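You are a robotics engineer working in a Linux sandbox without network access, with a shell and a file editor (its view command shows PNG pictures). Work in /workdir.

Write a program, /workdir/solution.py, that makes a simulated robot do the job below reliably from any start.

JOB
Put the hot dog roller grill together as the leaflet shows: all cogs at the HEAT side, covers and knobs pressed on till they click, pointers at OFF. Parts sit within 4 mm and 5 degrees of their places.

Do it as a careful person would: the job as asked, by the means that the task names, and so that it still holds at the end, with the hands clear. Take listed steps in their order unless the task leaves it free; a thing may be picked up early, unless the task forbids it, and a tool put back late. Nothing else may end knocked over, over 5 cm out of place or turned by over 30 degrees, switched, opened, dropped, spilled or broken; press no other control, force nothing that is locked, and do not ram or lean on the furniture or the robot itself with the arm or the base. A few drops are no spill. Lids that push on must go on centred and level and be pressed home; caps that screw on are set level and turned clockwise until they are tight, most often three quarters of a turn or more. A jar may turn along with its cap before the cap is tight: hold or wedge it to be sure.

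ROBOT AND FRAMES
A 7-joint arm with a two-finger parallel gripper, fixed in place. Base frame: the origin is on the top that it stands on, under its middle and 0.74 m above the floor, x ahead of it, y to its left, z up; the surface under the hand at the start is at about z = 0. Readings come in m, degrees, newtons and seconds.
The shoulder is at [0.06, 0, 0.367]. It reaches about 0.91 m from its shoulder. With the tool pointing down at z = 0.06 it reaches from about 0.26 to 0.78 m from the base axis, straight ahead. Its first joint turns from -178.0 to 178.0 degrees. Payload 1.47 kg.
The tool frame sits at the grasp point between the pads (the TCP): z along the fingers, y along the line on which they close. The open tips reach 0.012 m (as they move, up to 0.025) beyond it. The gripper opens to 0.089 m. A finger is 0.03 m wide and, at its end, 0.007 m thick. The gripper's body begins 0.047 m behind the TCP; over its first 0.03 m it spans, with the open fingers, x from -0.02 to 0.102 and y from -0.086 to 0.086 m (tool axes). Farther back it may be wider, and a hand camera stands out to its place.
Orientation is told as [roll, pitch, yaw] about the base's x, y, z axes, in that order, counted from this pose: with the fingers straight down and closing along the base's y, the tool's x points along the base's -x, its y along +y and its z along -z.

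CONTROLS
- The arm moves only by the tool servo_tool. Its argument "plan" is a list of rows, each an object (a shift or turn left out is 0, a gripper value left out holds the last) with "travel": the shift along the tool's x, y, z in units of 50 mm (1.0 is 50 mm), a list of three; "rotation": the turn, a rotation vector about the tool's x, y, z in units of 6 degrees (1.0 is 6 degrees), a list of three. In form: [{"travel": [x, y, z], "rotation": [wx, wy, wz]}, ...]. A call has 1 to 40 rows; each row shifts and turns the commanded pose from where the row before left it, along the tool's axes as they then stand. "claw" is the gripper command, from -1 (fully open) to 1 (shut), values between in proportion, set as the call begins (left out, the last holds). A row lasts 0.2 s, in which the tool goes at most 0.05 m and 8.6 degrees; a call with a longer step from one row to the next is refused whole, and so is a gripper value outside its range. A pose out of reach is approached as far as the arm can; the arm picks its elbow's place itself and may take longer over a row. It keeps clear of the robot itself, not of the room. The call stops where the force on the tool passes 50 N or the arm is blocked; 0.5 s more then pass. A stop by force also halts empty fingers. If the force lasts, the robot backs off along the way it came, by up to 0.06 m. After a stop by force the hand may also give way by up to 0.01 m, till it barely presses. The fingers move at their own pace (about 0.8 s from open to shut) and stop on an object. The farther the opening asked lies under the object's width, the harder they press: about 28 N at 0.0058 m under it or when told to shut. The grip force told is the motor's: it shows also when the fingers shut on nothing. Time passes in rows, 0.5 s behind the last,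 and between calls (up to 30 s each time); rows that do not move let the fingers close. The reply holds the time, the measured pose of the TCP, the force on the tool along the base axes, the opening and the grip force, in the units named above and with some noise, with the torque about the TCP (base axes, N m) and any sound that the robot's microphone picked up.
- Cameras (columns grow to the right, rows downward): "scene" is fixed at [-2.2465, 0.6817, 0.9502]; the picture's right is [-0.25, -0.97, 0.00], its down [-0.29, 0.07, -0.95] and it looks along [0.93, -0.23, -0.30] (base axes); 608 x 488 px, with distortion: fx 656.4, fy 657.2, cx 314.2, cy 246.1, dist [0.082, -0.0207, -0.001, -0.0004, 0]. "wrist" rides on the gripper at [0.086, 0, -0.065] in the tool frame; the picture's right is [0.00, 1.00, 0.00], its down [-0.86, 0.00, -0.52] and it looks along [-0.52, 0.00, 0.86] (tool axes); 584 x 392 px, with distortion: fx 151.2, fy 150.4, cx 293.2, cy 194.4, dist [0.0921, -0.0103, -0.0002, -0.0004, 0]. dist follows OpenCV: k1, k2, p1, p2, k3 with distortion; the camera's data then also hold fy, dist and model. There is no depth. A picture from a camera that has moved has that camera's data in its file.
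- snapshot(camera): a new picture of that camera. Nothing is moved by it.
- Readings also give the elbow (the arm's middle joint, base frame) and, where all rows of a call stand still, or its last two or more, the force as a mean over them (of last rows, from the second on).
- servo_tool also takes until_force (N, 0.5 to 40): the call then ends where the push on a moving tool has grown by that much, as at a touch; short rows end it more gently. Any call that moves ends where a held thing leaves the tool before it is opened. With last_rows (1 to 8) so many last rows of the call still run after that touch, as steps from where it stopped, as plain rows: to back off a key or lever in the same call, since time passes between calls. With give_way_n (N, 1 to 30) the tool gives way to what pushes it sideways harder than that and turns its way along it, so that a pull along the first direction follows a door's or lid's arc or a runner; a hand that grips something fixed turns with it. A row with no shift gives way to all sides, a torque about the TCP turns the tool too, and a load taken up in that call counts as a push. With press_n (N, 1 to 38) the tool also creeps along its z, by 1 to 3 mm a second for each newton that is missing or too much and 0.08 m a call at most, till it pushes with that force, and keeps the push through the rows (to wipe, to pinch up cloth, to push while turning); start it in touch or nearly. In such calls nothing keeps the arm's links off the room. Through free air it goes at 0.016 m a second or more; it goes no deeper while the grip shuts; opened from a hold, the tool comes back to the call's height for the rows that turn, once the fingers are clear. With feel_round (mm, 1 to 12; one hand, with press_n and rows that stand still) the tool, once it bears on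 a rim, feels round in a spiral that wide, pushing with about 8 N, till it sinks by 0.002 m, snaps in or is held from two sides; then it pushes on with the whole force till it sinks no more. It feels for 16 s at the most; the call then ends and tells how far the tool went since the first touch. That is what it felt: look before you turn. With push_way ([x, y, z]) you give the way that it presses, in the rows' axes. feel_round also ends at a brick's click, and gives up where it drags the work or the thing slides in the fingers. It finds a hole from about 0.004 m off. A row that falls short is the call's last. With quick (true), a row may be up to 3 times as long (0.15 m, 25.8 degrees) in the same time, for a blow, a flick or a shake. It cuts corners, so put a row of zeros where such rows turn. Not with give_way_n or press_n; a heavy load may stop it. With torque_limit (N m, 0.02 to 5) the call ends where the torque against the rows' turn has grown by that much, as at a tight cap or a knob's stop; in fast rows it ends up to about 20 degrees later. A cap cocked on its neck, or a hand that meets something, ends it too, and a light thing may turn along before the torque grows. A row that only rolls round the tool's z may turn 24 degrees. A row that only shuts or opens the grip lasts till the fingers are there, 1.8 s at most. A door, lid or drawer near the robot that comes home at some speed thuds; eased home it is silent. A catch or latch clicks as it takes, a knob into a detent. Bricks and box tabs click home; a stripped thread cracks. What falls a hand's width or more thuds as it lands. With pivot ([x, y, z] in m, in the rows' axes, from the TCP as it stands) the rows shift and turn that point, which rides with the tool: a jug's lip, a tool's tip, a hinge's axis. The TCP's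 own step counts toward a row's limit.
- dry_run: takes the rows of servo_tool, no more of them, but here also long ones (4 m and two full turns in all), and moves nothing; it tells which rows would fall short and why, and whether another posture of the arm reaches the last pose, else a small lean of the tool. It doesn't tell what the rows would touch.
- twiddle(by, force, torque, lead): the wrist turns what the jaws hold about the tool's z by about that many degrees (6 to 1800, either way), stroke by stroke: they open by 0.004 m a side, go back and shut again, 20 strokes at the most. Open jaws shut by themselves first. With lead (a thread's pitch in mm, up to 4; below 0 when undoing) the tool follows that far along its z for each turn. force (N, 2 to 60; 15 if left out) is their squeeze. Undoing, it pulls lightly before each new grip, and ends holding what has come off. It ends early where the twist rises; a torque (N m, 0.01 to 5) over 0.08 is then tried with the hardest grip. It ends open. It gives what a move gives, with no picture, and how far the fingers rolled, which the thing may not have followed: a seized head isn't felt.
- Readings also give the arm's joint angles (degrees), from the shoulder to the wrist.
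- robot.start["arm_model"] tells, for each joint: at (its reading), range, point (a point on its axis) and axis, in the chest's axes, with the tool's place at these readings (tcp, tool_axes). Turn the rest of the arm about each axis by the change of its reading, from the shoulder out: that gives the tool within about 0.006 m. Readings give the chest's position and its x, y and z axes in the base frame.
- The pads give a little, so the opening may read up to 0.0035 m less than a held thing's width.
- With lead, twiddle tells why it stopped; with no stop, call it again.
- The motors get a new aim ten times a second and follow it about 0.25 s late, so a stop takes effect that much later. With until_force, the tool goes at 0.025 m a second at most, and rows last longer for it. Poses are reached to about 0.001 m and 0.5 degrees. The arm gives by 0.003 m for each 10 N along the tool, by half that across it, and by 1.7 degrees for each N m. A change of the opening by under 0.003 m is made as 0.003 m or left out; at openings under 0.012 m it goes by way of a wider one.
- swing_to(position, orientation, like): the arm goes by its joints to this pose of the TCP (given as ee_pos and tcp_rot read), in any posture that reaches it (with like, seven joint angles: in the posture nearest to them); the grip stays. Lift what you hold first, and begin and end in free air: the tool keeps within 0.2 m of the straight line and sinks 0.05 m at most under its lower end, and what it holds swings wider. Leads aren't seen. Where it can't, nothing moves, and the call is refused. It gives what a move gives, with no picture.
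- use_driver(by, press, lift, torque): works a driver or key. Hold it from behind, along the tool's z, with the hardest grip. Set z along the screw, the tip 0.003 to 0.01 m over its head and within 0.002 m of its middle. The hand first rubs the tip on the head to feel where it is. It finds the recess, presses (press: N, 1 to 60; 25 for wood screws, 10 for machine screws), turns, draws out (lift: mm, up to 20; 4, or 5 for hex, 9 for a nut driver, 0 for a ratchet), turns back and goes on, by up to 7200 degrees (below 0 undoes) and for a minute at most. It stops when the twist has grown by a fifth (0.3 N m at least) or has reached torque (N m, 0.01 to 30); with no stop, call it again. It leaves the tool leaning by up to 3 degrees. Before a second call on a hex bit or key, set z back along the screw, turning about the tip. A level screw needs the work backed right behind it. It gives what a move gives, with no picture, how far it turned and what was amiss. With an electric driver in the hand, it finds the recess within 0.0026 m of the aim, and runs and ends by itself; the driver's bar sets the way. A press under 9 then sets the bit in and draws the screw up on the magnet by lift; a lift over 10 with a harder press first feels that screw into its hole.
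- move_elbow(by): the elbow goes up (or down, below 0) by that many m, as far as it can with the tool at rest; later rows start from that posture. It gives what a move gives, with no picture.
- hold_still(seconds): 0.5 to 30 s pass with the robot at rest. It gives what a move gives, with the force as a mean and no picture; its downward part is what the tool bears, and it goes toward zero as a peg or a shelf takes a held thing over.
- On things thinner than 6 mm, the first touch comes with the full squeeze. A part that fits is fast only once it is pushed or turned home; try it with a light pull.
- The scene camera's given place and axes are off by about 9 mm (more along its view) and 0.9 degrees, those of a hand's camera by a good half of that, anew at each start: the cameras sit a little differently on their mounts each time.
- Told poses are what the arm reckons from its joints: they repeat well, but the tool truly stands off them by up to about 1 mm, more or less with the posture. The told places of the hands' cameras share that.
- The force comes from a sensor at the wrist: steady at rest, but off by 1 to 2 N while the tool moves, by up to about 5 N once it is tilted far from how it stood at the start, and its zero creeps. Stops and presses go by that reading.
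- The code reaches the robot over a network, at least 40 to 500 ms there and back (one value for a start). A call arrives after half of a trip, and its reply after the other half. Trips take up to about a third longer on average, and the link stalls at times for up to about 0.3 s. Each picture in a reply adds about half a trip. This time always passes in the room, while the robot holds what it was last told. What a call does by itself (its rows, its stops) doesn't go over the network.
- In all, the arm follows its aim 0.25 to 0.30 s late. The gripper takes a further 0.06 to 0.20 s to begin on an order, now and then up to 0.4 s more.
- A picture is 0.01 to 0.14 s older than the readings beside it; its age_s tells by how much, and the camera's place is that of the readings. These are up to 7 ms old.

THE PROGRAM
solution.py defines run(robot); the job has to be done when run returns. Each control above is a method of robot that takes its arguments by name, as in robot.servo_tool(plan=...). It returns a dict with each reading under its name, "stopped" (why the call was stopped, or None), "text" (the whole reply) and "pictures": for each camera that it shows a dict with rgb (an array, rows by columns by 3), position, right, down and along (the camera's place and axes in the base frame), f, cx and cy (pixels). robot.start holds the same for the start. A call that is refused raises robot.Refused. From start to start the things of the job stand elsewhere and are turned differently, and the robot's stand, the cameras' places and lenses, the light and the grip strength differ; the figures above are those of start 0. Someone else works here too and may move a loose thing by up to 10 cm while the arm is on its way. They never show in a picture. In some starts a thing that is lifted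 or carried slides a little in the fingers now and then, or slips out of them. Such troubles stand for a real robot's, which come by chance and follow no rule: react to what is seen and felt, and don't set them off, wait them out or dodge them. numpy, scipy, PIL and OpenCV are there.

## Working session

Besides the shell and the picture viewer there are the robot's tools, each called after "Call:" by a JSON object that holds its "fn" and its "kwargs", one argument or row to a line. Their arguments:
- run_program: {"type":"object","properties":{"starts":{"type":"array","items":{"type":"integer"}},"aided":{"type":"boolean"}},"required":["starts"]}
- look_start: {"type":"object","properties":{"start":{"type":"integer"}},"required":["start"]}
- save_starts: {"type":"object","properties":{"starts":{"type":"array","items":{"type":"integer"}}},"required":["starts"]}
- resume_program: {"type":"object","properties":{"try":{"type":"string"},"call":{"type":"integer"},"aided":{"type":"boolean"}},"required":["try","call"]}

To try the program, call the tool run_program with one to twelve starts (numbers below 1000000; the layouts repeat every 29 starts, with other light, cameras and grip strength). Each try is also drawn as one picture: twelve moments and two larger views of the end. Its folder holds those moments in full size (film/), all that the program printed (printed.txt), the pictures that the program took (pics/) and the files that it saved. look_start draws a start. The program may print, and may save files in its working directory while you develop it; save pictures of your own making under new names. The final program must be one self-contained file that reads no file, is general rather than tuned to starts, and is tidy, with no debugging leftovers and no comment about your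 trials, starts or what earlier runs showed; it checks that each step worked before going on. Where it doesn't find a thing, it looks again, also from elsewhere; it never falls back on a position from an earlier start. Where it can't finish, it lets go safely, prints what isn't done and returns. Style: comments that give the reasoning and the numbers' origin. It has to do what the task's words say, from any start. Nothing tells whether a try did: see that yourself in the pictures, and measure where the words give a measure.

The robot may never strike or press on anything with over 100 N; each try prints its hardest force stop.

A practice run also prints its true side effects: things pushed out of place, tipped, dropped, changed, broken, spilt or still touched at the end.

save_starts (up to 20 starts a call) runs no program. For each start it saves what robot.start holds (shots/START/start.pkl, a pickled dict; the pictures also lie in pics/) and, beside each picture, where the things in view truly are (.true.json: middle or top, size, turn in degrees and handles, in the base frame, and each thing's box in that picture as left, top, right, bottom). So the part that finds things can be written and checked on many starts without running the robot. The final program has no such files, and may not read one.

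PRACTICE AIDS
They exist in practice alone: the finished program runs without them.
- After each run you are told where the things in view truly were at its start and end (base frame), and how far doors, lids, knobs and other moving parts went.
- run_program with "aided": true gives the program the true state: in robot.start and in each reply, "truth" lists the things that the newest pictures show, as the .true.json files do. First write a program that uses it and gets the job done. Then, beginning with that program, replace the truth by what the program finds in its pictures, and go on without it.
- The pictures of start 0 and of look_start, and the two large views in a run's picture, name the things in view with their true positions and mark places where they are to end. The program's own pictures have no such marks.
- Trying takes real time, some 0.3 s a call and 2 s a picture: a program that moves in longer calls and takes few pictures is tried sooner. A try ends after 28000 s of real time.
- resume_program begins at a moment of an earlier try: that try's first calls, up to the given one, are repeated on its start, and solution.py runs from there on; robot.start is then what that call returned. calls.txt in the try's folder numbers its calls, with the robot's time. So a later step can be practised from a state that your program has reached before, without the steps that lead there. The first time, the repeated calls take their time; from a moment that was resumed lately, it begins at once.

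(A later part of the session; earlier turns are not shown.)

```bash
cd /workdir && cat src/a_geom.py src/b_view.py
```

```text
import collections
import contextlib
import copy
import functools
import itertools
import operator

import cv2
import numpy as np
from scipy.ndimage import gaussian_filter, gaussian_filter1d, map_coordinates
from scipy.optimize import least_squares
from scipy.spatial.transform import Rotation

MM = 0.001


# ---------------------------------------------------------------- frames

def frame(x=0.0, y=0.0, z=0.0, yaw=0.0):
    """A 4 x 4 pose: a shift (m) and a turn about z (degrees)."""
    return nudge([x, y, z, 0, 0, np.radians(yaw)])


def nudge(v):
    """A 4 x 4 pose from a shift (m) and a rotation vector (rad)."""
    T = np.eye(4)
    T[:3, :3] = Rotation.from_rotvec(v[3:]).as_matrix()
    T[:3, 3] = v[:3]
    return T


def tilt(about_x=0.0, about_y=0.0):
    return nudge([0, 0, 0, np.radians(about_x), np.radians(about_y), 0])


def apply(T, points):
    """Points moved by a pose, or by each of a stack of poses."""
    shift = T[:3, 3] if T.ndim == 2 else T[:, None, :3, 3]
    return np.asarray(points, float) @ T[..., :3, :3].swapaxes(-1, -2) + shift


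inv = np.linalg.inv


def shifted(T, by):
    """A pose shifted along the base's axes."""
    T = T.copy()
    T[:3, 3] += by
    return T


def raised(T, dz):
    return shifted(T, (0, 0, dz))


def at_height(T, z):
    return raised(T, z - T[2, 3])


def heading(v):
    return np.degrees(np.arctan2(v[1], v[0]))


def apart(A, B):
    """Distance (m) and angle (degrees) between two poses."""
    turn = Rotation.from_matrix(A[:3, :3].T @ B[:3, :3]).magnitude()
    return np.linalg.norm(A[:3, 3] - B[:3, 3]), np.degrees(turn)


def box(xs, ys, zs):
    """Lower and upper corner (m) of a box whose ranges are given in mm."""
    return np.sort(np.array([xs, ys, zs], float).T, axis=0) * MM


def corners(b):
    return np.array(list(itertools.product(*b.T)))


def filled(b, spacing):
    """A grid of points through a box, its faces included."""
    return np.array(list(itertools.product(
        *[np.linspace(lo, hi, int((hi - lo) / spacing) + 2) for lo, hi in b.T])))


def ring(radius, z, x=0.0, y=0.0, n=32):
    """Corners (m) of a level circle given in mm, counter-clockwise from above."""
    a = np.arange(n) * 2 * np.pi / n
    return np.c_[x + radius * np.cos(a), y + radius * np.sin(a), np.full(n, z)] * MM


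def distance(points, T, b):
    """How far points are from the box b that stands at the pose T; below 0 inside."""
    d = abs((points - T[:3, 3]) @ T[:3, :3] - b.mean(0)) - (b[1] - b[0]) / 2
    return np.linalg.norm(np.maximum(d, 0), axis=-1) + np.minimum(d.max(-1), 0)


def crosses(start, ends, b):
    """Which lines from start to ends pass through the box b."""
    d = ends - start
    d = np.where(np.abs(d) < 1e-9, 1e-9, d)
    t0, t1 = (b[0] - start) / d, (b[1] - start) / d
    enter, leave = np.minimum(t0, t1).max(-1), np.maximum(t0, t1).min(-1)
    return (enter < leave) & (enter < 1) & (leave > 0)


# ---------------------------------------------------------------- pictures

def hand_boxes(gap):
    """Boxes (tool frame) that hold all of the hand that the wrist camera can see."""
    half = gap / 2 / MM
    parts = [box((-40, 30), (-90, 90), (-200, -40))]
    for s in (-1, 1):
        parts.append(box((-18, 18), (s * (half - 1.5), s * (half + 15)), (-45, 28)))
        parts.append(box((-15, 15), (s * (half - 1.5), s * (half + 45)), (-60, -12)))
    return parts


def sample(image, uv):
    """An image's values at a table of pixels."""
    return cv2.remap(image, uv.astype(np.float32), None, cv2.INTER_LINEAR)


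class View:
    """A wrist picture with its lens, and the hand's state when it was taken."""

    def __init__(self, picture, tool, gap, mount):
        self.rgb = picture['rgb'].astype(np.float32)
        axes = np.array([picture['right'], picture['down'], picture['along']], float).T
        self.told = np.eye(4)
        self.told[:3, :3] = Rotation.from_matrix(axes).as_matrix()
        self.told[:3, 3] = picture['position']
        self.focal = np.array([picture['f'], picture['fy']])
        self.centre = np.array([picture['cx'], picture['cy']])
        self.dist = picture['dist']
        self.tool, self.gap = tool, gap
        self.mount = mount      # the mount's error; all views share this one array
        r, g, b = self.rgb.transpose(2, 0, 1)
        # Red paint is dark in green; black plastic is dark in red; steel has none of the
        # tint of the table or the paint, in light or in shade. Before an unknown background
        # any change of colour counts.
        self.channels = {'green': g, 'red': r, 'tint': 250 * np.log((r + g + 16) / (2 * b + 16)),
                         'any': 18 * np.sqrt(self.rgb)}
        self.slopes = {}

    @property
    def eye(self):
        return self.told @ self.mount

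    def imagined(self, tool):
        """The same camera with the hand at another pose, to tell what it would see."""
        other = copy.copy(self)
        other.tool, other.told = tool, tool @ inv(self.tool) @ self.told
        return other

    def lens(self, q):
        """Pixels of points in the camera's frame; far off the picture if out of view."""
        depth = np.maximum(q[..., 2], 1e-4)
        x, y = q[..., 0] / depth, q[..., 1] / depth
        r2 = x * x + y * y
        k1, k2, p1, p2 = self.dist[:4]
        g = 1 + k1 * r2 + k2 * r2 * r2
        uv = np.stack([x * g + 2 * p1 * x * y + p2 * (r2 + 2 * x * x),
                       y * g + p1 * (r2 + 2 * y * y) + 2 * p2 * x * y], -1)
        return np.where(r2[..., None] < 5, uv * self.focal + self.centre, -1000.0)

    def pixels(self, points):
        return self.lens(apply(inv(self.eye), points))

    def read(self, channel, points):
        uv = self.pixels(points)
        return map_coordinates(self.channels[channel], [uv[..., 1], uv[..., 0]], order=1)

    def steepness(self, channel, uv, normal):
        """How fast a channel rises along normals at pixels; for 'any', how much faster the
        colour changes along them than across."""
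        if channel not in self.slopes:
            gy, gx = np.gradient(cv2.GaussianBlur(self.channels[channel], (0, 0), 1.3), axis=(0, 1))
            self.slopes[channel] = np.dstack([gx, gy] if gx.ndim == 2 else
                                             [(a * b).mean(2) for a, b in ((gx, gx), (gx, gy), (gy, gy))])
        slope = sample(self.slopes[channel], uv)
        if channel != 'any':
            return (slope * normal).sum(-1)
        x, y = normal.T
        along, across = (np.sqrt(abs((slope * np.c_[a * a, 2 * a * b, b * b]).sum(-1))) for a, b in ((x, y), (y, -x)))
        return along - 2 * across

    def sees(self, points, screens=(), margin=3):
        """Which points are in the picture and behind neither the hand nor a (pose, box)."""
        uv = self.pixels(points)
        size = np.array(self.rgb.shape[1::-1])
        seen = ((uv > margin) & (uv < size - 1 - margin)).all(-1)
        for T, b in [(self.tool, b) for b in hand_boxes(self.gap)] + list(screens):
            back = inv(T)
            seen &= ~crosses(apply(back, self.eye[:3, 3]), apply(back, points), b)
        return seen


def outline(points, to_camera):
    """The silhouette of a convex solid, as edges with the solid on their dark side."""
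    q = apply(to_camera, points)
    flat = (q[:, :2] / np.maximum(q[:, 2:], 1e-3)).astype(np.float32)
    return loop(points[cv2.convexHull(flat, clockwise=True, returnPoints=False)[:, 0]])


def loop(points):
    return np.stack([points, np.roll(points, -1, 0)], 1)


def edge_points(edges, spacing):
    """Evenly spread points on edges (n x 2 x 3), and the edges' directions there."""
    along = edges[:, 1] - edges[:, 0]
    length = np.linalg.norm(along, axis=1)
    ends = np.cumsum(length)
    s = np.arange(spacing / 2, ends[-1], spacing)
    i = np.searchsorted(ends, s)
    way = along[i] / length[i, None]
    return edges[i, 1] - way * (ends[i] - s)[:, None], way


def visible_edges(view, model, pose, screens):
    """For each group of a model's edges its channel, the points that the view shows
    (in the model's frame) and their normals in the picture, from dark to light.

    A model maps the pose in the camera's frame to groups of (channel, edges,
    spacing of the points, boxes of its own that can hide them).
    """
    M = inv(view.eye) @ pose
    for channel, edges, spacing, own in model(M):
        P, way = edge_points(edges, spacing)
        keep = view.sees(apply(pose, P), [(pose, b) for b in own] + list(screens))
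        if keep.any():
            P, way = P[keep], way[keep]
            along = view.lens(apply(M, P + 1e-5 * way)) - view.lens(apply(M, P))
            yield channel, P, along[:, ::-1] * [-1, 1] / np.linalg.norm(along, axis=1)[:, None]


def find_edges(view, channel, uv, normal, reach):
    """For each pixel the offset along its normal to the next step from dark to light."""
    s = np.arange(-reach - 2, reach + 2.01, 0.5)
    side = normal[:, ::-1] * [1, -1]
    at = (uv[:, None, None] + s[:, None, None] * normal[:, None, None]
          + np.array([-1, 0, 1])[:, None] * side[:, None, None])
    profile = np.array([map_coordinates(plane, [at[..., 1], at[..., 0]], order=1, mode='nearest').mean(-1)
                        for plane in np.moveaxis(np.atleast_3d(view.channels[channel]), 2, 0)])
    slope = 2 * gaussian_filter1d(profile, 1.3, axis=2, order=1, mode='nearest')
    slope = np.sqrt(np.mean(slope ** 2, 0)) if channel == 'any' else slope[0]
    peak = (slope >= np.roll(slope, 1, 1)) & (slope > np.roll(slope, -1, 1)) & (abs(s) <= reach)
    merit = np.where(peak, np.sqrt(np.maximum(slope, 0)) * np.exp(-(s / reach) ** 2), 0)
    k = np.clip(merit.argmax(1), 1, len(s) - 2)
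    rows = np.arange(len(k))
    a, b, c = slope[rows, k - 1], slope[rows, k], slope[rows, k + 1]
    offset = s[k] + 0.25 * (a - c) / np.minimum(a - 2 * b + c, -1e-6)
    # Grain makes slopes of about 2 levels a pixel; from 15 on an edge counts in full.
    weight = np.clip((b - 3) / 12, 0, 1) * (merit.max(1) > 0)
    return np.where(weight > 0, offset, 0), weight


def measure(view, model, pose, reach, screens):
    """Edge offsets (px) of a model in a view, their weights, and their derivatives
    by a nudge of the thing (6) and of the camera's mount (6)."""
    M = inv(view.eye) @ pose
    for channel, P, normal in visible_edges(view, model, pose, screens):
        Q = apply(M, P)
        uv = view.lens(Q)
        offset, weight = find_edges(view, channel, uv, normal, reach)
        J = np.stack([((view.lens(Q + e) - uv) * normal).sum(1)
                      for e in 1e-5 * np.eye(3)], -1) / 1e-5
        own = J @ M[:3, :3]
        yield np.c_[offset, weight, own, np.cross(P, own), -J, -np.cross(Q, J)]


def fit(views, model, pose, spread, reaches=(3, 2, 1.5), screens=(), axes=None, calibrate=False):
    """Settle a model on the edges in some views.

    spread tells how far the pose may be off along and about its own axes, or those
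    of the frame axes (mm, degrees; 0 holds it fixed). With calibrate the camera's
    mount is fitted too.
    Returns the pose and the share of the visible edges that lie where they should.
    """
    sigma = np.r_[spread, [10, 10, 10, 1, 1, 1] if calibrate else np.zeros(6)]
    sigma = np.diag(sigma * np.tile(np.repeat([MM, np.radians(1)], 3), 2))
    if axes is not None:
        R, p = (inv(pose) @ axes)[:3, :3], (inv(pose) @ axes)[:3, 3]
        sigma[:6] = np.block([[R, np.cross(p, R.T).T], [0 * R, R]]) @ sigma[:6]
    moved = np.zeros(12)        # in units of sigma
    for reach in reaches:
        m = np.vstack([np.zeros((0, 14))] + [rows for v in views for rows in measure(v, model, pose, reach, screens)])
        if len(m) < 12:
            return pose, 0.0
        offset, weight, A = m[:, 0], m[:, 1], m[:, 2:] @ sigma
        step = np.zeros(12)
        for scale in np.geomspace(reach / 2, 0.5, 6):
            # Neighbouring points share their errors, so each counts as if 1 px unsure.
            w = weight / (1 + ((offset - A @ step) / scale) ** 2)
            step = np.linalg.solve(A.T @ (A * w[:, None]) + np.eye(12),
                                   A.T @ (w * offset) - moved)
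        moved += step
        pose = pose @ nudge(sigma[:6] @ step)
        if calibrate:
            views[0].mount[:] = views[0].mount @ nudge(sigma[6:] @ step)
    return pose, np.mean((weight > 0.1) & (abs(offset - A @ step) < 0.9))


def search(views, model, pose, ranges, screens=(), axes=None):
    """The pose on a grid round the given one whose edges match the pictures best, and its score.

    ranges maps an axis (0 to 5) of the pose, or of the frame axes, to (reach, step)
    in mm or degrees.
    """
    axes = pose if axes is None else axes
    steps = [np.arange(-ranges[k][0], ranges[k][0] + 1e-6, ranges[k][1]) if k in ranges
             else [0.0] for k in range(6)]
    grid = np.array(list(itertools.product(*steps)))
    turns = Rotation.from_rotvec(grid[:, 3:], degrees=True).as_matrix()
    score = np.zeros(len(grid))
    for view in views:
        M = inv(view.eye) @ axes
        for channel, P, normal in visible_edges(view, model, pose, screens):
            P, normal = apply(inv(axes) @ pose, P[::2]), normal[::2]
            uv = view.lens(apply(M, P @ turns.transpose(0, 2, 1) + grid[:, None, :3] * MM))
            score += np.sqrt(np.clip(view.steepness(channel, uv, normal) - 1, 0, 16)).sum(1)
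    best = grid[score.argmax()]
    return axes @ nudge(np.r_[best[:3] * MM, np.radians(best[3:])]) @ inv(axes) @ pose, score.max()


# ---------------------------------------------------------------- maps of the table

def ramp(value, zero, one):
    return np.clip((value - zero) / (one - zero), 0, 1)


def hues(view):
    """Log ratios red to green and green to blue; shade and exposure leave them alone."""
    logs = np.log(cv2.GaussianBlur(view.rgb, (0, 0), 0.7) + 8)
    return logs[..., 0] - logs[..., 1], logs[..., 1] - logs[..., 2]


def table_hue(views):
    """The hue of the table in this light: that of the yellowest fifth of the pixels."""
    a, b = np.hstack([np.reshape(hues(v), (2, -1)) for v in views])
    yellow = b - abs(a - 0.15)
    most = yellow > np.percentile(yellow, 80)
    return np.median(a[most]), np.median(b[most])


class Ground:
    """A square map of a level plane, merged from views. Each cell tells from 0 to 1
    how solid (unlike the table), red and dark it looks, and whether any view shows
    bare table there."""

    def __init__(self, views, hue, middle, half, z=0.014, cell=0.004, screens=()):
        s = np.arange(-half, half, cell)
        self.cell, self.origin = cell, np.asarray(middle[:2]) - half
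        x, y = np.meshgrid(middle[0] + s, middle[1] + s, indexing='ij')
        self.points = np.dstack([x, y, np.full_like(x, z)])
        self.bare = np.zeros(x.shape, bool)
        total, sums = np.zeros(x.shape), np.zeros((3,) + x.shape)
        for view in views:
            uv = view.pixels(self.points)
            seen = uv[..., 0] > 0
            seen[seen] = view.sees(self.points[seen], screens)
            classes = sample(self.classify(view, hue), uv).transpose(2, 0, 1)
            self.bare |= seen & (classes[0] < 0.3)
            # Near views are the sharpest and the least slanted.
            weight = seen / np.linalg.norm(self.points - view.eye[:3, 3], axis=-1) ** 8
            total += weight
            sums += weight * classes
        self.seen = total > 0
        self.solid, self.red, self.dark = sums / np.maximum(total, 1e-9)

    @staticmethod
    def classify(view, hue):
        # Grey things lie about 0.42 under the table in green to blue, the paint more
        # than 0.6 over it in red to green. Shadows keep 40 % of the table's brightness.
        a, b = hues(view)
        yellow = ramp(b - hue[1], -0.3, -0.15) * ramp(a - hue[0], 0.45, 0.25)
        bright = view.channels['red'] / np.average(view.channels['red'], weights=yellow + 1e-6)
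        return np.dstack([1 - yellow * ramp(bright, 0.22, 0.35), ramp(a - hue[0], 0.25, 0.6),
                          ramp(bright, 0.6, 0.35)]).astype(np.float32)

    def read(self, layer, points):
        cells = (np.asarray(points)[..., :2] - self.origin) / self.cell
        return map_coordinates(layer, np.moveaxis(cells, -1, 0), order=1, mode='nearest')

    def match(self, layer, length, width, yaws, count):
        """The best places (x, y, yaw) for a rectangle (m) that is filled in a layer,
        with that layer empty round it."""
        n = int((np.hypot(length, width) / 2 + 0.025) / self.cell)
        offsets = np.dstack([*np.mgrid[-n:n + 1, -n:n + 1], np.zeros((2 * n + 1,) * 2)]) * self.cell

        def outside(points, T):
            return (abs(apply(inv(T), points)[..., :2]) - [length / 2, width / 2]).max(-1)

        layer = np.where(self.seen, layer, 0.3).astype(np.float32)
        scores = []
        for yaw in yaws:
            d = outside(offsets, frame(yaw=yaw))
            core, band = 1.0 * (d < -0.003), 1.0 * ((d > 0.005) & (d < 0.018))
            scores.append(cv2.filter2D(layer, -1, core / core.sum() - band / band.sum()))
        best, which = np.max(scores, 0), np.argmax(scores, 0)
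        places = []
        while len(places) < count and best.max() > 0.15:
            at = np.unravel_index(best.argmax(), best.shape)
            places.append((*self.points[at][:2], yaws[which[at]]))
            best[outside(self.points, frame(*places[-1][:2], 0, places[-1][2])) < 0.01] = 0
        return places


def black_spots(views, hue, middle, screens, known, backdrops):
    """Points in the black things within 26 cm of a place, the plainest first: cells that look
    black in all views, lie in no known (pose, box), and are seen before no black backdrop."""
    shape = (105, 105, 32)
    grid = np.moveaxis(np.indices(shape), 0, -1) * 0.005 + [middle[0] - 0.26, middle[1] - 0.26, 0.007]
    black, count = np.ones(shape), np.zeros(shape)
    for view in views:
        solid, red, dark = Ground.classify(view, hue).transpose(2, 0, 1)
        seen = black > 0
        seen[seen] = view.sees(grid[seen], screens)
        at = view.pixels(grid[seen]).T[::-1]
        black[seen] = np.minimum(black[seen], map_coordinates(solid * dark * (1 - red), at, order=1))
        seen &= black > 0
        count[seen] += view.sees(3 * grid[seen] - 2 * view.eye[:3, 3], backdrops)
    left = (black > 0) & (count >= 2)
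    left[left] = np.min([distance(grid[left], T, b) for T, b in known], 0) > 0.003
    # Parts are thin; what is black all round is a shadow or a view of the stand.
    black = gaussian_filter(left * black * count, 1) - 2 * gaussian_filter(left * black * count, (4, 4, 1))
    spots = []
    while len(spots) < 8 and black.max() > 0.15:
        spots.append(grid[np.unravel_index(black.argmax(), shape)])
        black[np.linalg.norm(grid - spots[-1], axis=-1) < 0.035] = 0
    return spots
```

```bash
cd /workdir && cat src/c_models.py
```

```text
# ---------------------------------------------------------------- the grill
# Its frame: on the table under its middle, x toward SPEED, y toward the rear.
# All sizes (mm) were measured in calibrated pictures from the wrist camera.

GRILL_WALLS = [box((s * 105, s * 134), (-73, 133), (0, 99)) for s in (-1, 1)]
GRILL_BODY = box((-135, 135), (-134, 134), (0, 50))
# The walls with their steel bearing blocks, and the pins for the covers.
GRILL_SOLIDS = ([GRILL_BODY] + [box((s * 102, s * 135), (-74, 134), (0, 100)) for s in (-1, 1)]
                + [box((x - 4, x + 4), (y - 4, y + 4), (100, 109))
                   for x in (-120, 120) for y in (-62, 122)])


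def grill_edges(to_camera):
    """Borders of the red paint, which lies to the left of each edge."""
    x, y, _ = inv(to_camera)[:3, 3] / MM
    edges = [[(-100, -77, 50.4), (100, -77, 50.4)],         # the cream panel
             [(126, -130.9, 50.4), (-126, -130.9, 50.4)]]
    if y < 125:                                             # the floor's rear edge
        edges.append([(100, 133.2, 48.7), (-100, 133.2, 48.7)])
    for s in (-1, 1):
        side = [[(128, -80, 50.4), (128, -128, 50.4)]]      # the panel's end
        # steel beside red on the wall's top, between the slots
        side += [[(120.3, k + 9, 100.2), (120.3, k - 9, 100.2)] for k in (-24, 12, 48, 84)]
        if s * x < 125:                                     # outer edges, as outlines only
            side += [[(134.3, -130, 48.7), (134.3, -80, 48.7)],
                     [(134.6, -70, 100.2), (134.6, 130, 100.2)]]
        edges += list((np.array(side) * [s, 1, 1])[:, ::s])
    return [('green', np.array(edges, float) * MM, 3 * MM, GRILL_WALLS)]


# ---------------------------------------------------------------- the parts
# A part's frame has its origin in the middle of its underside (a roller's on its
# axis) and x along its length (a knob's along its pointer, a roller's away from its cog).

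DOWN = np.diag([-1.0, 1.0, -1.0, 1.0])      # the tool at orientation [0, 0, 0]
TIP = 0.025         # the tips' reach beyond the TCP at openings of up to 40 mm


def pinch(x, y, z, pitch):
    """The tool with its tips at a point (mm), closing along y, its camera toward -x.
    A pitch (degrees) above 0 raises the camera."""
    return frame(x * MM, y * MM, z * MM) @ tilt(about_y=pitch) @ frame(z=TIP) @ DOWN


def corner_drop(pitch):
    """How much lower (mm) a pitch brings the corner of a 30 mm wide finger."""
    return 15 * abs(np.sin(np.radians(pitch)))


def along_x(radius, x0, x1):
    """Corners of a cylinder (mm) round the x axis."""
    return np.vstack([ring(radius, x, n=24) for x in (x0, x1)])[:, [2, 0, 1]]


class Part:
    """What all kinds of parts share. Each kind gives:
    size        its footprint (m), and bulk, a box round it;
    rest        the height of its origin on the maps, and heights, where it may truly lie;
    top         the height over its origin at which fingertips can press on it;
    width       what the fingers hold; opening and release, how far they open to take it and
                to let it go;
    hover       how far over its place it is sure to be free, and seated, how far down it must
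                get to have found its pins, slots or guides;
    grasps()    (tool pose in its frame, cost);
    likenesses  turns after which it looks the same;
    edges(M)    its model for fit(); likely is the least share of good edges that it shows;
    ranges      where search() looks for it, and slips and slide, how it can move in the fingers.
    """
    rest, heights = 0.0, (0.0,)
    black, clicks, sag = False, False, 0.0
    anchor, freedom = (0, 0, 0.009), (5, 5, 5, 10, 5, 5)
    likely = 0.7
    ranges = {0: (10, 2), 1: (8, 2), 5: (3, 1.5)}
    likenesses = [np.eye(4)]

    def middle(self, pose):
        return apply(pose, self.bulk.mean(0))

    def layer(self, ground):
        return ground.solid * (ground.dark if self.black else 1 - ground.red)

    def lie(self, x, y, floor, turn):
        """Its pose on a floor, turned so, with its middle over x, y."""
        pose = frame(x, y) @ turn @ frame(*-self.bulk.mean(0))
        return raised(pose, floor - apply(pose, self.body)[:, 2].min())

    def foot(self, pose):
        """The point under its middle that is as high as its lowest one."""
        return *self.middle(pose)[:2], apply(pose, self.body)[:, 2].min()

    def span(self, grasp):
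        return self.width

    def guesses(self, pose, views, screens):
        """Full poses for a footprint that was found on a map."""
        return [pose]

    @property
    def models(self):
        """Its edges as seen before the table, and those for other backgrounds if they differ."""
        return [self.edges]

    def plausible(self, pose, views, screens):
        return True

    def refine(self, pose, views, screens):
        return pose

    def in_hand(self, view, pose, screens):
        """Its pose in the fingers, in which it can slide but not move across."""
        pose = search([view], self.edges, pose, self.slips, screens, view.tool)[0]
        return fit([view], self.edges, pose, self.slide, screens=screens, axes=view.tool)

    def as_fitted(self, view, pose, screens):
        """Where it is after it was let go at a pose on the grill; None if that can't be seen."""
        return pose


class Pan(Part):
    name = 'drip pan'
    size, bulk = (0.16, 0.16), box((-80, 80), (-80, 80), (0, 18))
    yaws = np.arange(0, 90, 5)
    width, opening, release = 0.003, 0.024, 0.014
    hover, seated, top = 0.03, 0.009, 0.001
    slips, slide = {}, (1, 0, 0, 0, 0, 0)
    sag, likely = 0.02, 0.6
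    likenesses = [frame(yaw=a) for a in (0, 90, 180, 270)]
    # The outside of the wall mirrors its surroundings, so the rim makes the outline.
    rim = np.vstack([ring(9, 18, 71 * sx, 71 * sy, n=16)[4 * k + np.arange(5) - 16]
                     for k, (sx, sy) in enumerate([(1, 1), (-1, 1), (-1, -1), (1, -1)])])

    body = corners(bulk)
    coarse = {0: (60, 4), 1: (60, 4), 5: (20, 4)}
    fine = {0: (6, 3), 1: (6, 3), 2: (15, 5), 3: (12, 4), 4: (12, 4)}

    def edges(self, to_camera):
        return [('tint', loop(self.rim), 3 * MM, [])]

    def seeds(self, spot, views, screens):
        leans = [(0, 0), (20, 0), (-20, 0), (0, 20), (0, -20)]
        return [spot @ frame(yaw=yaw) @ tilt(*lean) for yaw in (0, 45) for lean in leans]

    def in_hand(self, view, pose, screens):
        # Its far side sags, and comes level again when it is set down.
        far = [(view.tool, box((-200, 200), (s * 70, s * 200), (-30, 80))) for s in (-1, 1)]
        return super().in_hand(view, pose, screens + far)

    def as_fitted(self, view, pose, screens):
        # Before the dark paint its outline reads a pixel too large, which the height takes up.
        found, share = locate(self, [view], pose, screens, height=2)
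        return at_height(found, pose[2, 3]) if share > 0.6 else None

    def grasps(self):
        # By the middle of a wall, with the tips just higher than the 4 mm guides.
        return [(frame(0, 0.0785, 0, spin) @ pinch(0, 0, 5.5 + corner_drop(pitch), pitch), 0)
                for spin in (0, 180) for pitch in (0, -12, 12)]


class Roller(Part):
    name = 'roller'
    size, bulk = (0.2, 0.023), box((-119, 119), (-13, 13), (-13, 13))
    yaws = np.arange(0, 180, 4)
    rest, heights = 0.019, (0.0135, 0.024)      # on the table, in the cradle
    likely = 0.4
    ranges = {0: (15, 2.5), 1: (8, 2), 5: (4, 2)}
    anchor, freedom = (-0.0955, 0, 0), (5, 5, 5, 0, 5, 5)
    coarse = {1: (4, 4), 2: (8, 4), 4: (12, 3), 5: (10, 2)}
    fine = {0: (9, 3), 1: (4, 2), 2: (9, 3), 4: (4, 2), 5: (2, 1)}
    width, opening, release = 0.023, 0.036, 0.028
    hover, seated, top = 0.034, 0.008, 0.0115
    likenesses = [tilt(about_x=a) for a in range(-35, 36, 5)]
    # The barrel's radius is 11.5 mm and the axles' 4, but their flanks mirror the table.
    barrel, cog = along_x(10, -90, 99), along_x(15.3, -101, -90)
    axles = [along_x(3.2, 100, 117), along_x(3.2, -117, -101)]
    body = along_x(13.5, -100, 100)
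    barrel_box, cog_box = box((-89, 99), (-9, 9), (-9, 9)), box((-103, -88), (-13, 13), (-13, 13))

    def edges(self, to_camera):
        groups = [('tint', outline(self.barrel, to_camera), 3 * MM, [self.cog_box]),
                  ('red', outline(self.cog, to_camera), 1.5 * MM, [self.barrel_box])]
        roots = [box((-103, 102), (-11, 11), (-11, 11))]
        return groups + [('tint', outline(a, to_camera), 1.5 * MM, roots) for a in self.axles]

    def contour(self, to_camera):
        steel = [along_x(11.5, -90, 100), along_x(4, 100, 118), along_x(4, -118, -101)]
        roots = [box((-103, 102), (-11, 11), (-11, 11))]
        return [self.edges(to_camera)[1]] + [('any', outline(part, to_camera), 3 * MM, own)
                                             for part, own in zip(steel, ([self.cog_box], roots, roots))]

    @property
    def models(self):
        return [self.edges, self.contour]

    def seeds(self, spot, views, screens):
        return [spot @ frame(z=-0.006, yaw=yaw) @ tilt(about_y=pitch) @ frame(0.0955)
                for yaw in range(0, 360, 20) for pitch in (-27, 0, 27)]

    def layer(self, ground):
        return super().layer(ground) * (1 - 0.5 * ground.dark)

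    def guesses(self, pose, views, screens):
        return [pose, pose @ frame(yaw=180)]

    @staticmethod
    def crest(view, pose, xs, radius=11.5):
        """Points across the side that faces a camera, at places (mm) along the axis."""
        facing = np.radians(heading(apply(inv(pose), view.eye[:3, 3])[1:]) + np.arange(-45, 46, 5))
        return apply(pose, MM * np.array(
            [[(x, radius * np.cos(a), radius * np.sin(a)) for a in facing] for x in xs]))

    def plausible(self, pose, views, screens):
        """The cog has about 0.4 of the barrel's brightness beside it, the plain end all of it."""
        right = []
        for xs in ((-96, -83), (94, 83)):
            crests = [(view, self.crest(view, pose, xs)) for view in views]
            light = [v.read('red', P).mean(1) for v, P in crests if v.sees(P, screens).all()]
            if light:
                right.append((np.divide(*np.sum(light, 0)) < 0.67) == (xs[0] < 0))
        return bool(right) and all(right)

    def as_fitted(self, view, pose, screens):
        return next((T for T in self.guesses(pose, [view], screens)
                     if self.plausible(T, [view], screens)), None)

    def in_hand(self, view, pose, screens):
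        """Along the barrel the picture stays the same, up to its chamfer or the cog, one of
        which is under the camera. Unlike outlines, that needs no plain background."""
        outward = np.sign(apply(inv(pose), view.eye[:3, 3])[0])
        s = np.arange(-7, 7, 0.1)
        light = view.read('red', self.crest(view, pose, outward * (s + (99.6 if outward > 0 else 89.3))))
        change = abs(gaussian_filter1d(light, 3, axis=0, order=1, mode='nearest')).mean(1)
        # There it changes by over 30 levels a millimetre, and before that by under 10.
        peaks = (change > 1.6) & (change >= np.roll(change, -1))
        return pose @ frame(outward * s[peaks.argmax()] * MM), float(peaks.any())

    def grasps(self):
        # Off the middle, which brings the near end under the camera.
        return [(frame(yaw=spin) @ pinch(-off, 0, -depth, pitch), 7 - depth + (off - 16) / 6)
                for spin in (0, 180) for pitch in (0, -10, 12, 24) for depth in (7, 4) for off in (16, 28)]


class Cover(Part):
    name = 'bearing cover'
    size, bulk = (0.208, 0.03), box((-104, 104), (-15, 15), (0, 16))
    yaws = np.arange(0, 180, 4)
    black = clicks = True
    width, opening, release = 0.03, 0.044, 0.04
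    hover, seated, top = 0.018, 0.007, 0.016
    slips, slide = {0: (8, 1), 2: (4, 2), 4: (6, 1)}, (2, 0.3, 2, 0, 1.5, 0.3)
    likenesses = [np.eye(4), frame(yaw=180)]
    coarse = {1: (9, 3), 2: (14, 7), 4: (30, 5), 5: (10, 2.5)}
    fine = {0: (100, 5), 1: (3, 3), 2: (6, 6), 3: (45, 15), 4: (4, 4), 5: (2, 2)}
    holes = np.vstack([loop(ring(4.4, 16, x, n=16)) for x in (-92, 92)])

    body = corners(bulk)

    def edges(self, to_camera):
        facing = inv(to_camera)[2, 3] > 0.04
        return ([('red', outline(self.body, to_camera), 3 * MM, [])]
                + [('red', self.holes, 3 * MM, [])] * int(facing))

    def span(self, grasp):
        return self.width if abs(grasp[1, 1]) > 0.7 else self.top

    def guesses(self, pose, views, screens):
        """After a fall it may lie on its edge."""
        along = frame(yaw=heading(pose[:, 0]))
        other = along @ tilt(about_x=90 * upright(pose))
        return [pose, self.lie(*self.foot(pose), other)]

    def seeds(self, spot, views, screens):
        return [spot @ frame(yaw=yaw) @ tilt(about_x=roll) @ frame(z=-0.008)
                for yaw in range(0, 180, 20) for roll in (0, 90)]

    def grasps(self):
        # The tips stay 5 mm over its underside, clear of the cogs.
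        return [(pinch(-14, 0, 5 + corner_drop(pitch), pitch), 0) for pitch in (0, -10, 10, 20)]


class Knob(Part):
    name = 'control knob'
    size, bulk = (0.028, 0.028), box((-16, 16), (-16, 16), (0, 20))
    yaws = np.array([0])
    ranges = {0: (8, 2), 1: (8, 2)}
    coarse = {0: (8, 2), 1: (8, 2), 2: (16, 4)}
    fine = {2: (4, 2), 3: (20, 10), 4: (20, 10)}
    black = clicks = True
    width, opening, release = 0.03, 0.044, 0.04
    hover, seated, top = 0.05, 0.007, 0.02
    body = np.vstack([ring(15.5, 0), ring(13.7, 20)])
    # The pointer is lighter than what is round it, so its edges run clockwise.
    bar = filled(box((0.3, 12.7), (-1.3, 1.3), (20.4, 20.4)), 0.6 * MM)[::2]
    pointer = loop(np.array([(0, 1.6, 20), (13, 1.6, 20), (13, -1.6, 20), (0, -1.6, 20)]) * MM)

    def shape(self, to_camera):
        return [('red', outline(self.body, to_camera), 2 * MM, [])]

    def edges(self, to_camera):
        facing = inv(to_camera)[2, 3] > 0.04
        return self.shape(to_camera) + [('red', self.pointer, 2 * MM, [])] * int(facing)

    def guesses(self, pose, views, screens):
        """Upright, with the pointer along the lightest ray on the top. After a fall it may
        stand on its head, or lie on its side, where its taper adds 5 degrees."""
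        foot = self.foot(pose)
        pose = search(views, self.shape, self.lie(*foot, np.eye(4)), {0: (10, 1.5), 1: (10, 1.5)}, screens)[0]
        pose = fit(views, self.shape, pose, (2, 2, 0, 0, 0, 0), screens=screens)[0]
        rays = apply(pose, [ring(r, 20, n=120) for r in (5, 7, 9, 11)])
        light = sum(v.read('red', rays).mean(0) for v in views if v.sees(rays, screens).all())
        yield pose @ frame(yaw=3 * np.argmax(light))
        yield self.lie(*foot, tilt(about_y=180))
        for yaw in range(0, 360, 30):
            yield self.lie(*foot, frame(yaw=yaw) @ tilt(about_y=95))

    def seeds(self, spot, views, screens):
        pose = search(views, self.shape, raised(spot, -0.01), self.coarse, screens)[0]
        return [locate(self, views, pose, screens, 5)[0]]

    def pointing(self, view, pose):
        """How many degrees the pointer is turned from a pose, and the share of the top's
        contrast that this explains. Blur skews the short bar in a slanted view, so a
        blurred bar is fitted to the pixels."""
        mask = np.zeros(view.rgb.shape[:2], np.uint8)
        cv2.fillConvexPoly(mask, view.pixels(apply(pose, ring(11.5, 20))).round().astype(np.int32), 1)
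        at, light = np.argwhere(mask)[:, ::-1], view.channels['red'][mask > 0]

        def misfit(p):
            x, y, yaw, blur = p
            uv = view.pixels(apply(pose @ frame(x * MM, y * MM, 0, yaw), self.bar))
            bar = np.exp(-((at[:, None] - uv) ** 2).sum(-1) / (2 * blur ** 2)).sum(1)
            A = np.c_[bar, np.ones(len(at)), at - at.mean(0)]
            return A @ np.linalg.lstsq(A, light, rcond=None)[0] - light

        best = least_squares(misfit, [0, 0, 0, 1.0], x_scale=[1, 1, 5, 0.3])
        return best.x[2], 1 - best.fun.var() / light.var()

    def turns(self, pose, views, screens):
        """The pointer's turn from a pose in each view that shows it well."""
        top = apply(pose, ring(13, 20.5))
        fits = [self.pointing(v, pose) for v in views if v.sees(top, screens).all()]
        return [turn for turn, explained in fits if explained > 0.83]

    def plausible(self, pose, views, screens):
        return not upright(pose) or bool(self.turns(pose, views, screens))

    def refine(self, pose, views, screens):
        turns = upright(pose) and self.turns(pose, views, screens)
        return pose @ frame(yaw=np.mean(turns)) if turns else pose

    def in_hand(self, view, pose, screens):
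        """It slides mainly by turning. From this side its pointer reads only to 3 degrees."""
        turned = self.refine(pose, [view], screens)
        return turned if apart(pose, turned)[1] > 3.5 else pose, 1.0

    def as_fitted(self, view, pose, screens):
        found, share = locate(self, [view], pose, screens)
        print('    fitted', round(share, 2), np.round(self.turns(found, [view], screens), 1))  # DEV
        return self.refine(found, [view], screens) if upright(found) and share > 0.4 else None

    def layer(self, ground):
        """Dark patches that are no longer than a knob seen at a slant."""
        dark = ground.dark.astype(np.float32)
        n = int(0.07 / ground.cell)
        y, x = np.mgrid[-n:n + 1, -n:n + 1] / n
        lines = [(abs(x * np.sin(a) - y * np.cos(a)) < 0.6 / n) & (np.hypot(x, y) < 0.5)
                 for a in np.arange(12) * np.pi / 12]
        long = [cv2.morphologyEx(dark, cv2.MORPH_OPEN, k.astype(np.uint8)) for k in lines]
        return dark - np.max(long, 0)

    def grasps(self):
        return [(frame(yaw=spin) @ pinch(0, 0, max(z, 2.5 + corner_drop(pitch)), pitch), z / 4)
                for spin in range(0, 360, 5) for pitch in (0, -6, -12, -15, -17, -19, 10, 20, 30)
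                for z in ((0, 11) if pitch < 0 else (0,))]


PAN, ROLLER, COVER, KNOB = Pan(), Roller(), Cover(), Knob()


def upright(pose):
    return pose[2, 2] > 0.75


def is_level(pose):
    """Within 4 degrees."""
    return pose[2, 2] > 0.9975


def on_table(kind, pose):
    """Whether a part lies on the table or in the cradle in one of the ways that detect knows."""
    return kind.middle(pose)[2] < 0.026 and (kind is KNOB or abs(pose[2, 0]) < 0.02)


def locate(kind, views, pose, screens, height=0):
    """Settle a part that lies within a centimetre of a pose. Its height is taken as known
    within so many mm: views from one side can't tell it."""
    best = pose, 0.0
    ranges = {**kind.ranges, 2: (height, 5)}
    for guess in kind.guesses(pose, views, screens):
        level = frame(*kind.middle(guess), heading(guess[:, 0]))
        guess = search(views, kind.edges, guess, ranges, screens, level)[0]
        guess, share = fit(views, kind.edges, guess, (5, 5, height, 0, 0, 5), screens=screens, axes=level)
        # A fallen part shows no mark, so it counts for less.
        share -= 0 if upright(guess) else 0.1
        if share > best[1] and kind.plausible(guess, views, screens):
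            best = guess, share
            if share > 0.75 and upright(guess):
                break
    return best


def solidity(kind, pose, ground):
    """How solid the middle of a part's footprint is on a map."""
    core = filled(np.outer([-0.3, 0.3], [*kind.size, 0]), 0.005)
    return ground.read(np.where(ground.seen, ground.solid, 1), kind.middle(pose) + core @ pose[:3, :3].T).mean()


def showing(kind, views, pose, screens, least):
    """The views that show at least some share of a part, the nearest first."""
    marks = apply(pose, filled(kind.bulk, 0.02))
    return sorted((v for v in views if v.sees(marks, screens).mean() > least),
                  key=lambda v: np.linalg.norm(v.eye[:3, 3] - pose[:3, 3]))


def detect(kind, views, ground, screens):
    """Poses of the parts of a kind that lie on a map, with their shares of good edges."""
    found = []
    for x, y, yaw in ground.match(kind.layer(ground), *kind.size, kind.yaws, 12):
        pose = frame(x, y, kind.rest, yaw)
        near = showing(kind, views, pose, screens, 0.55)[:3]
        if near and solidity(kind, pose, ground) > 0.4:
            pose, share = locate(kind, near, pose, screens, 5 if kind.rest else 0)
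            if kind.rest:
                pose = at_height(pose, min(kind.heights, key=lambda z: abs(z - pose[2, 3])))
            if share > kind.likely:
                found.append((pose, share))
    return sorted(found, key=lambda f: -f[1])


def detect_tilted(kind, views, spots, screens):
    """Like detect, for a part that has fallen onto other things at one of some points."""
    found = []
    for model, spot in itertools.product(kind.models, spots):
        tries = [search(views, model, seed, kind.coarse, screens, frame(*spot, heading(seed[:, 0])))
                 for seed in kind.seeds(frame(*spot), views, screens)]
        for pose, _ in sorted(tries, key=lambda t: -t[1])[:3]:
            pose = search(views, model, pose, kind.fine, screens, pose @ frame(*kind.bulk.mean(0)))[0]
            level = frame(*kind.middle(pose), heading(pose[:, 0]))
            pose, share = fit(views, model, pose, kind.freedom, (4, 3, 2, 1.5), screens, level)
            if (len(showing(kind, views, pose, screens, 0.35)) > 1 and kind.middle(pose)[2] > 0.004
                    and kind.plausible(pose, views, screens)):
                found.append((pose, share))
    return sorted(found, key=lambda f: -f[1])
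```

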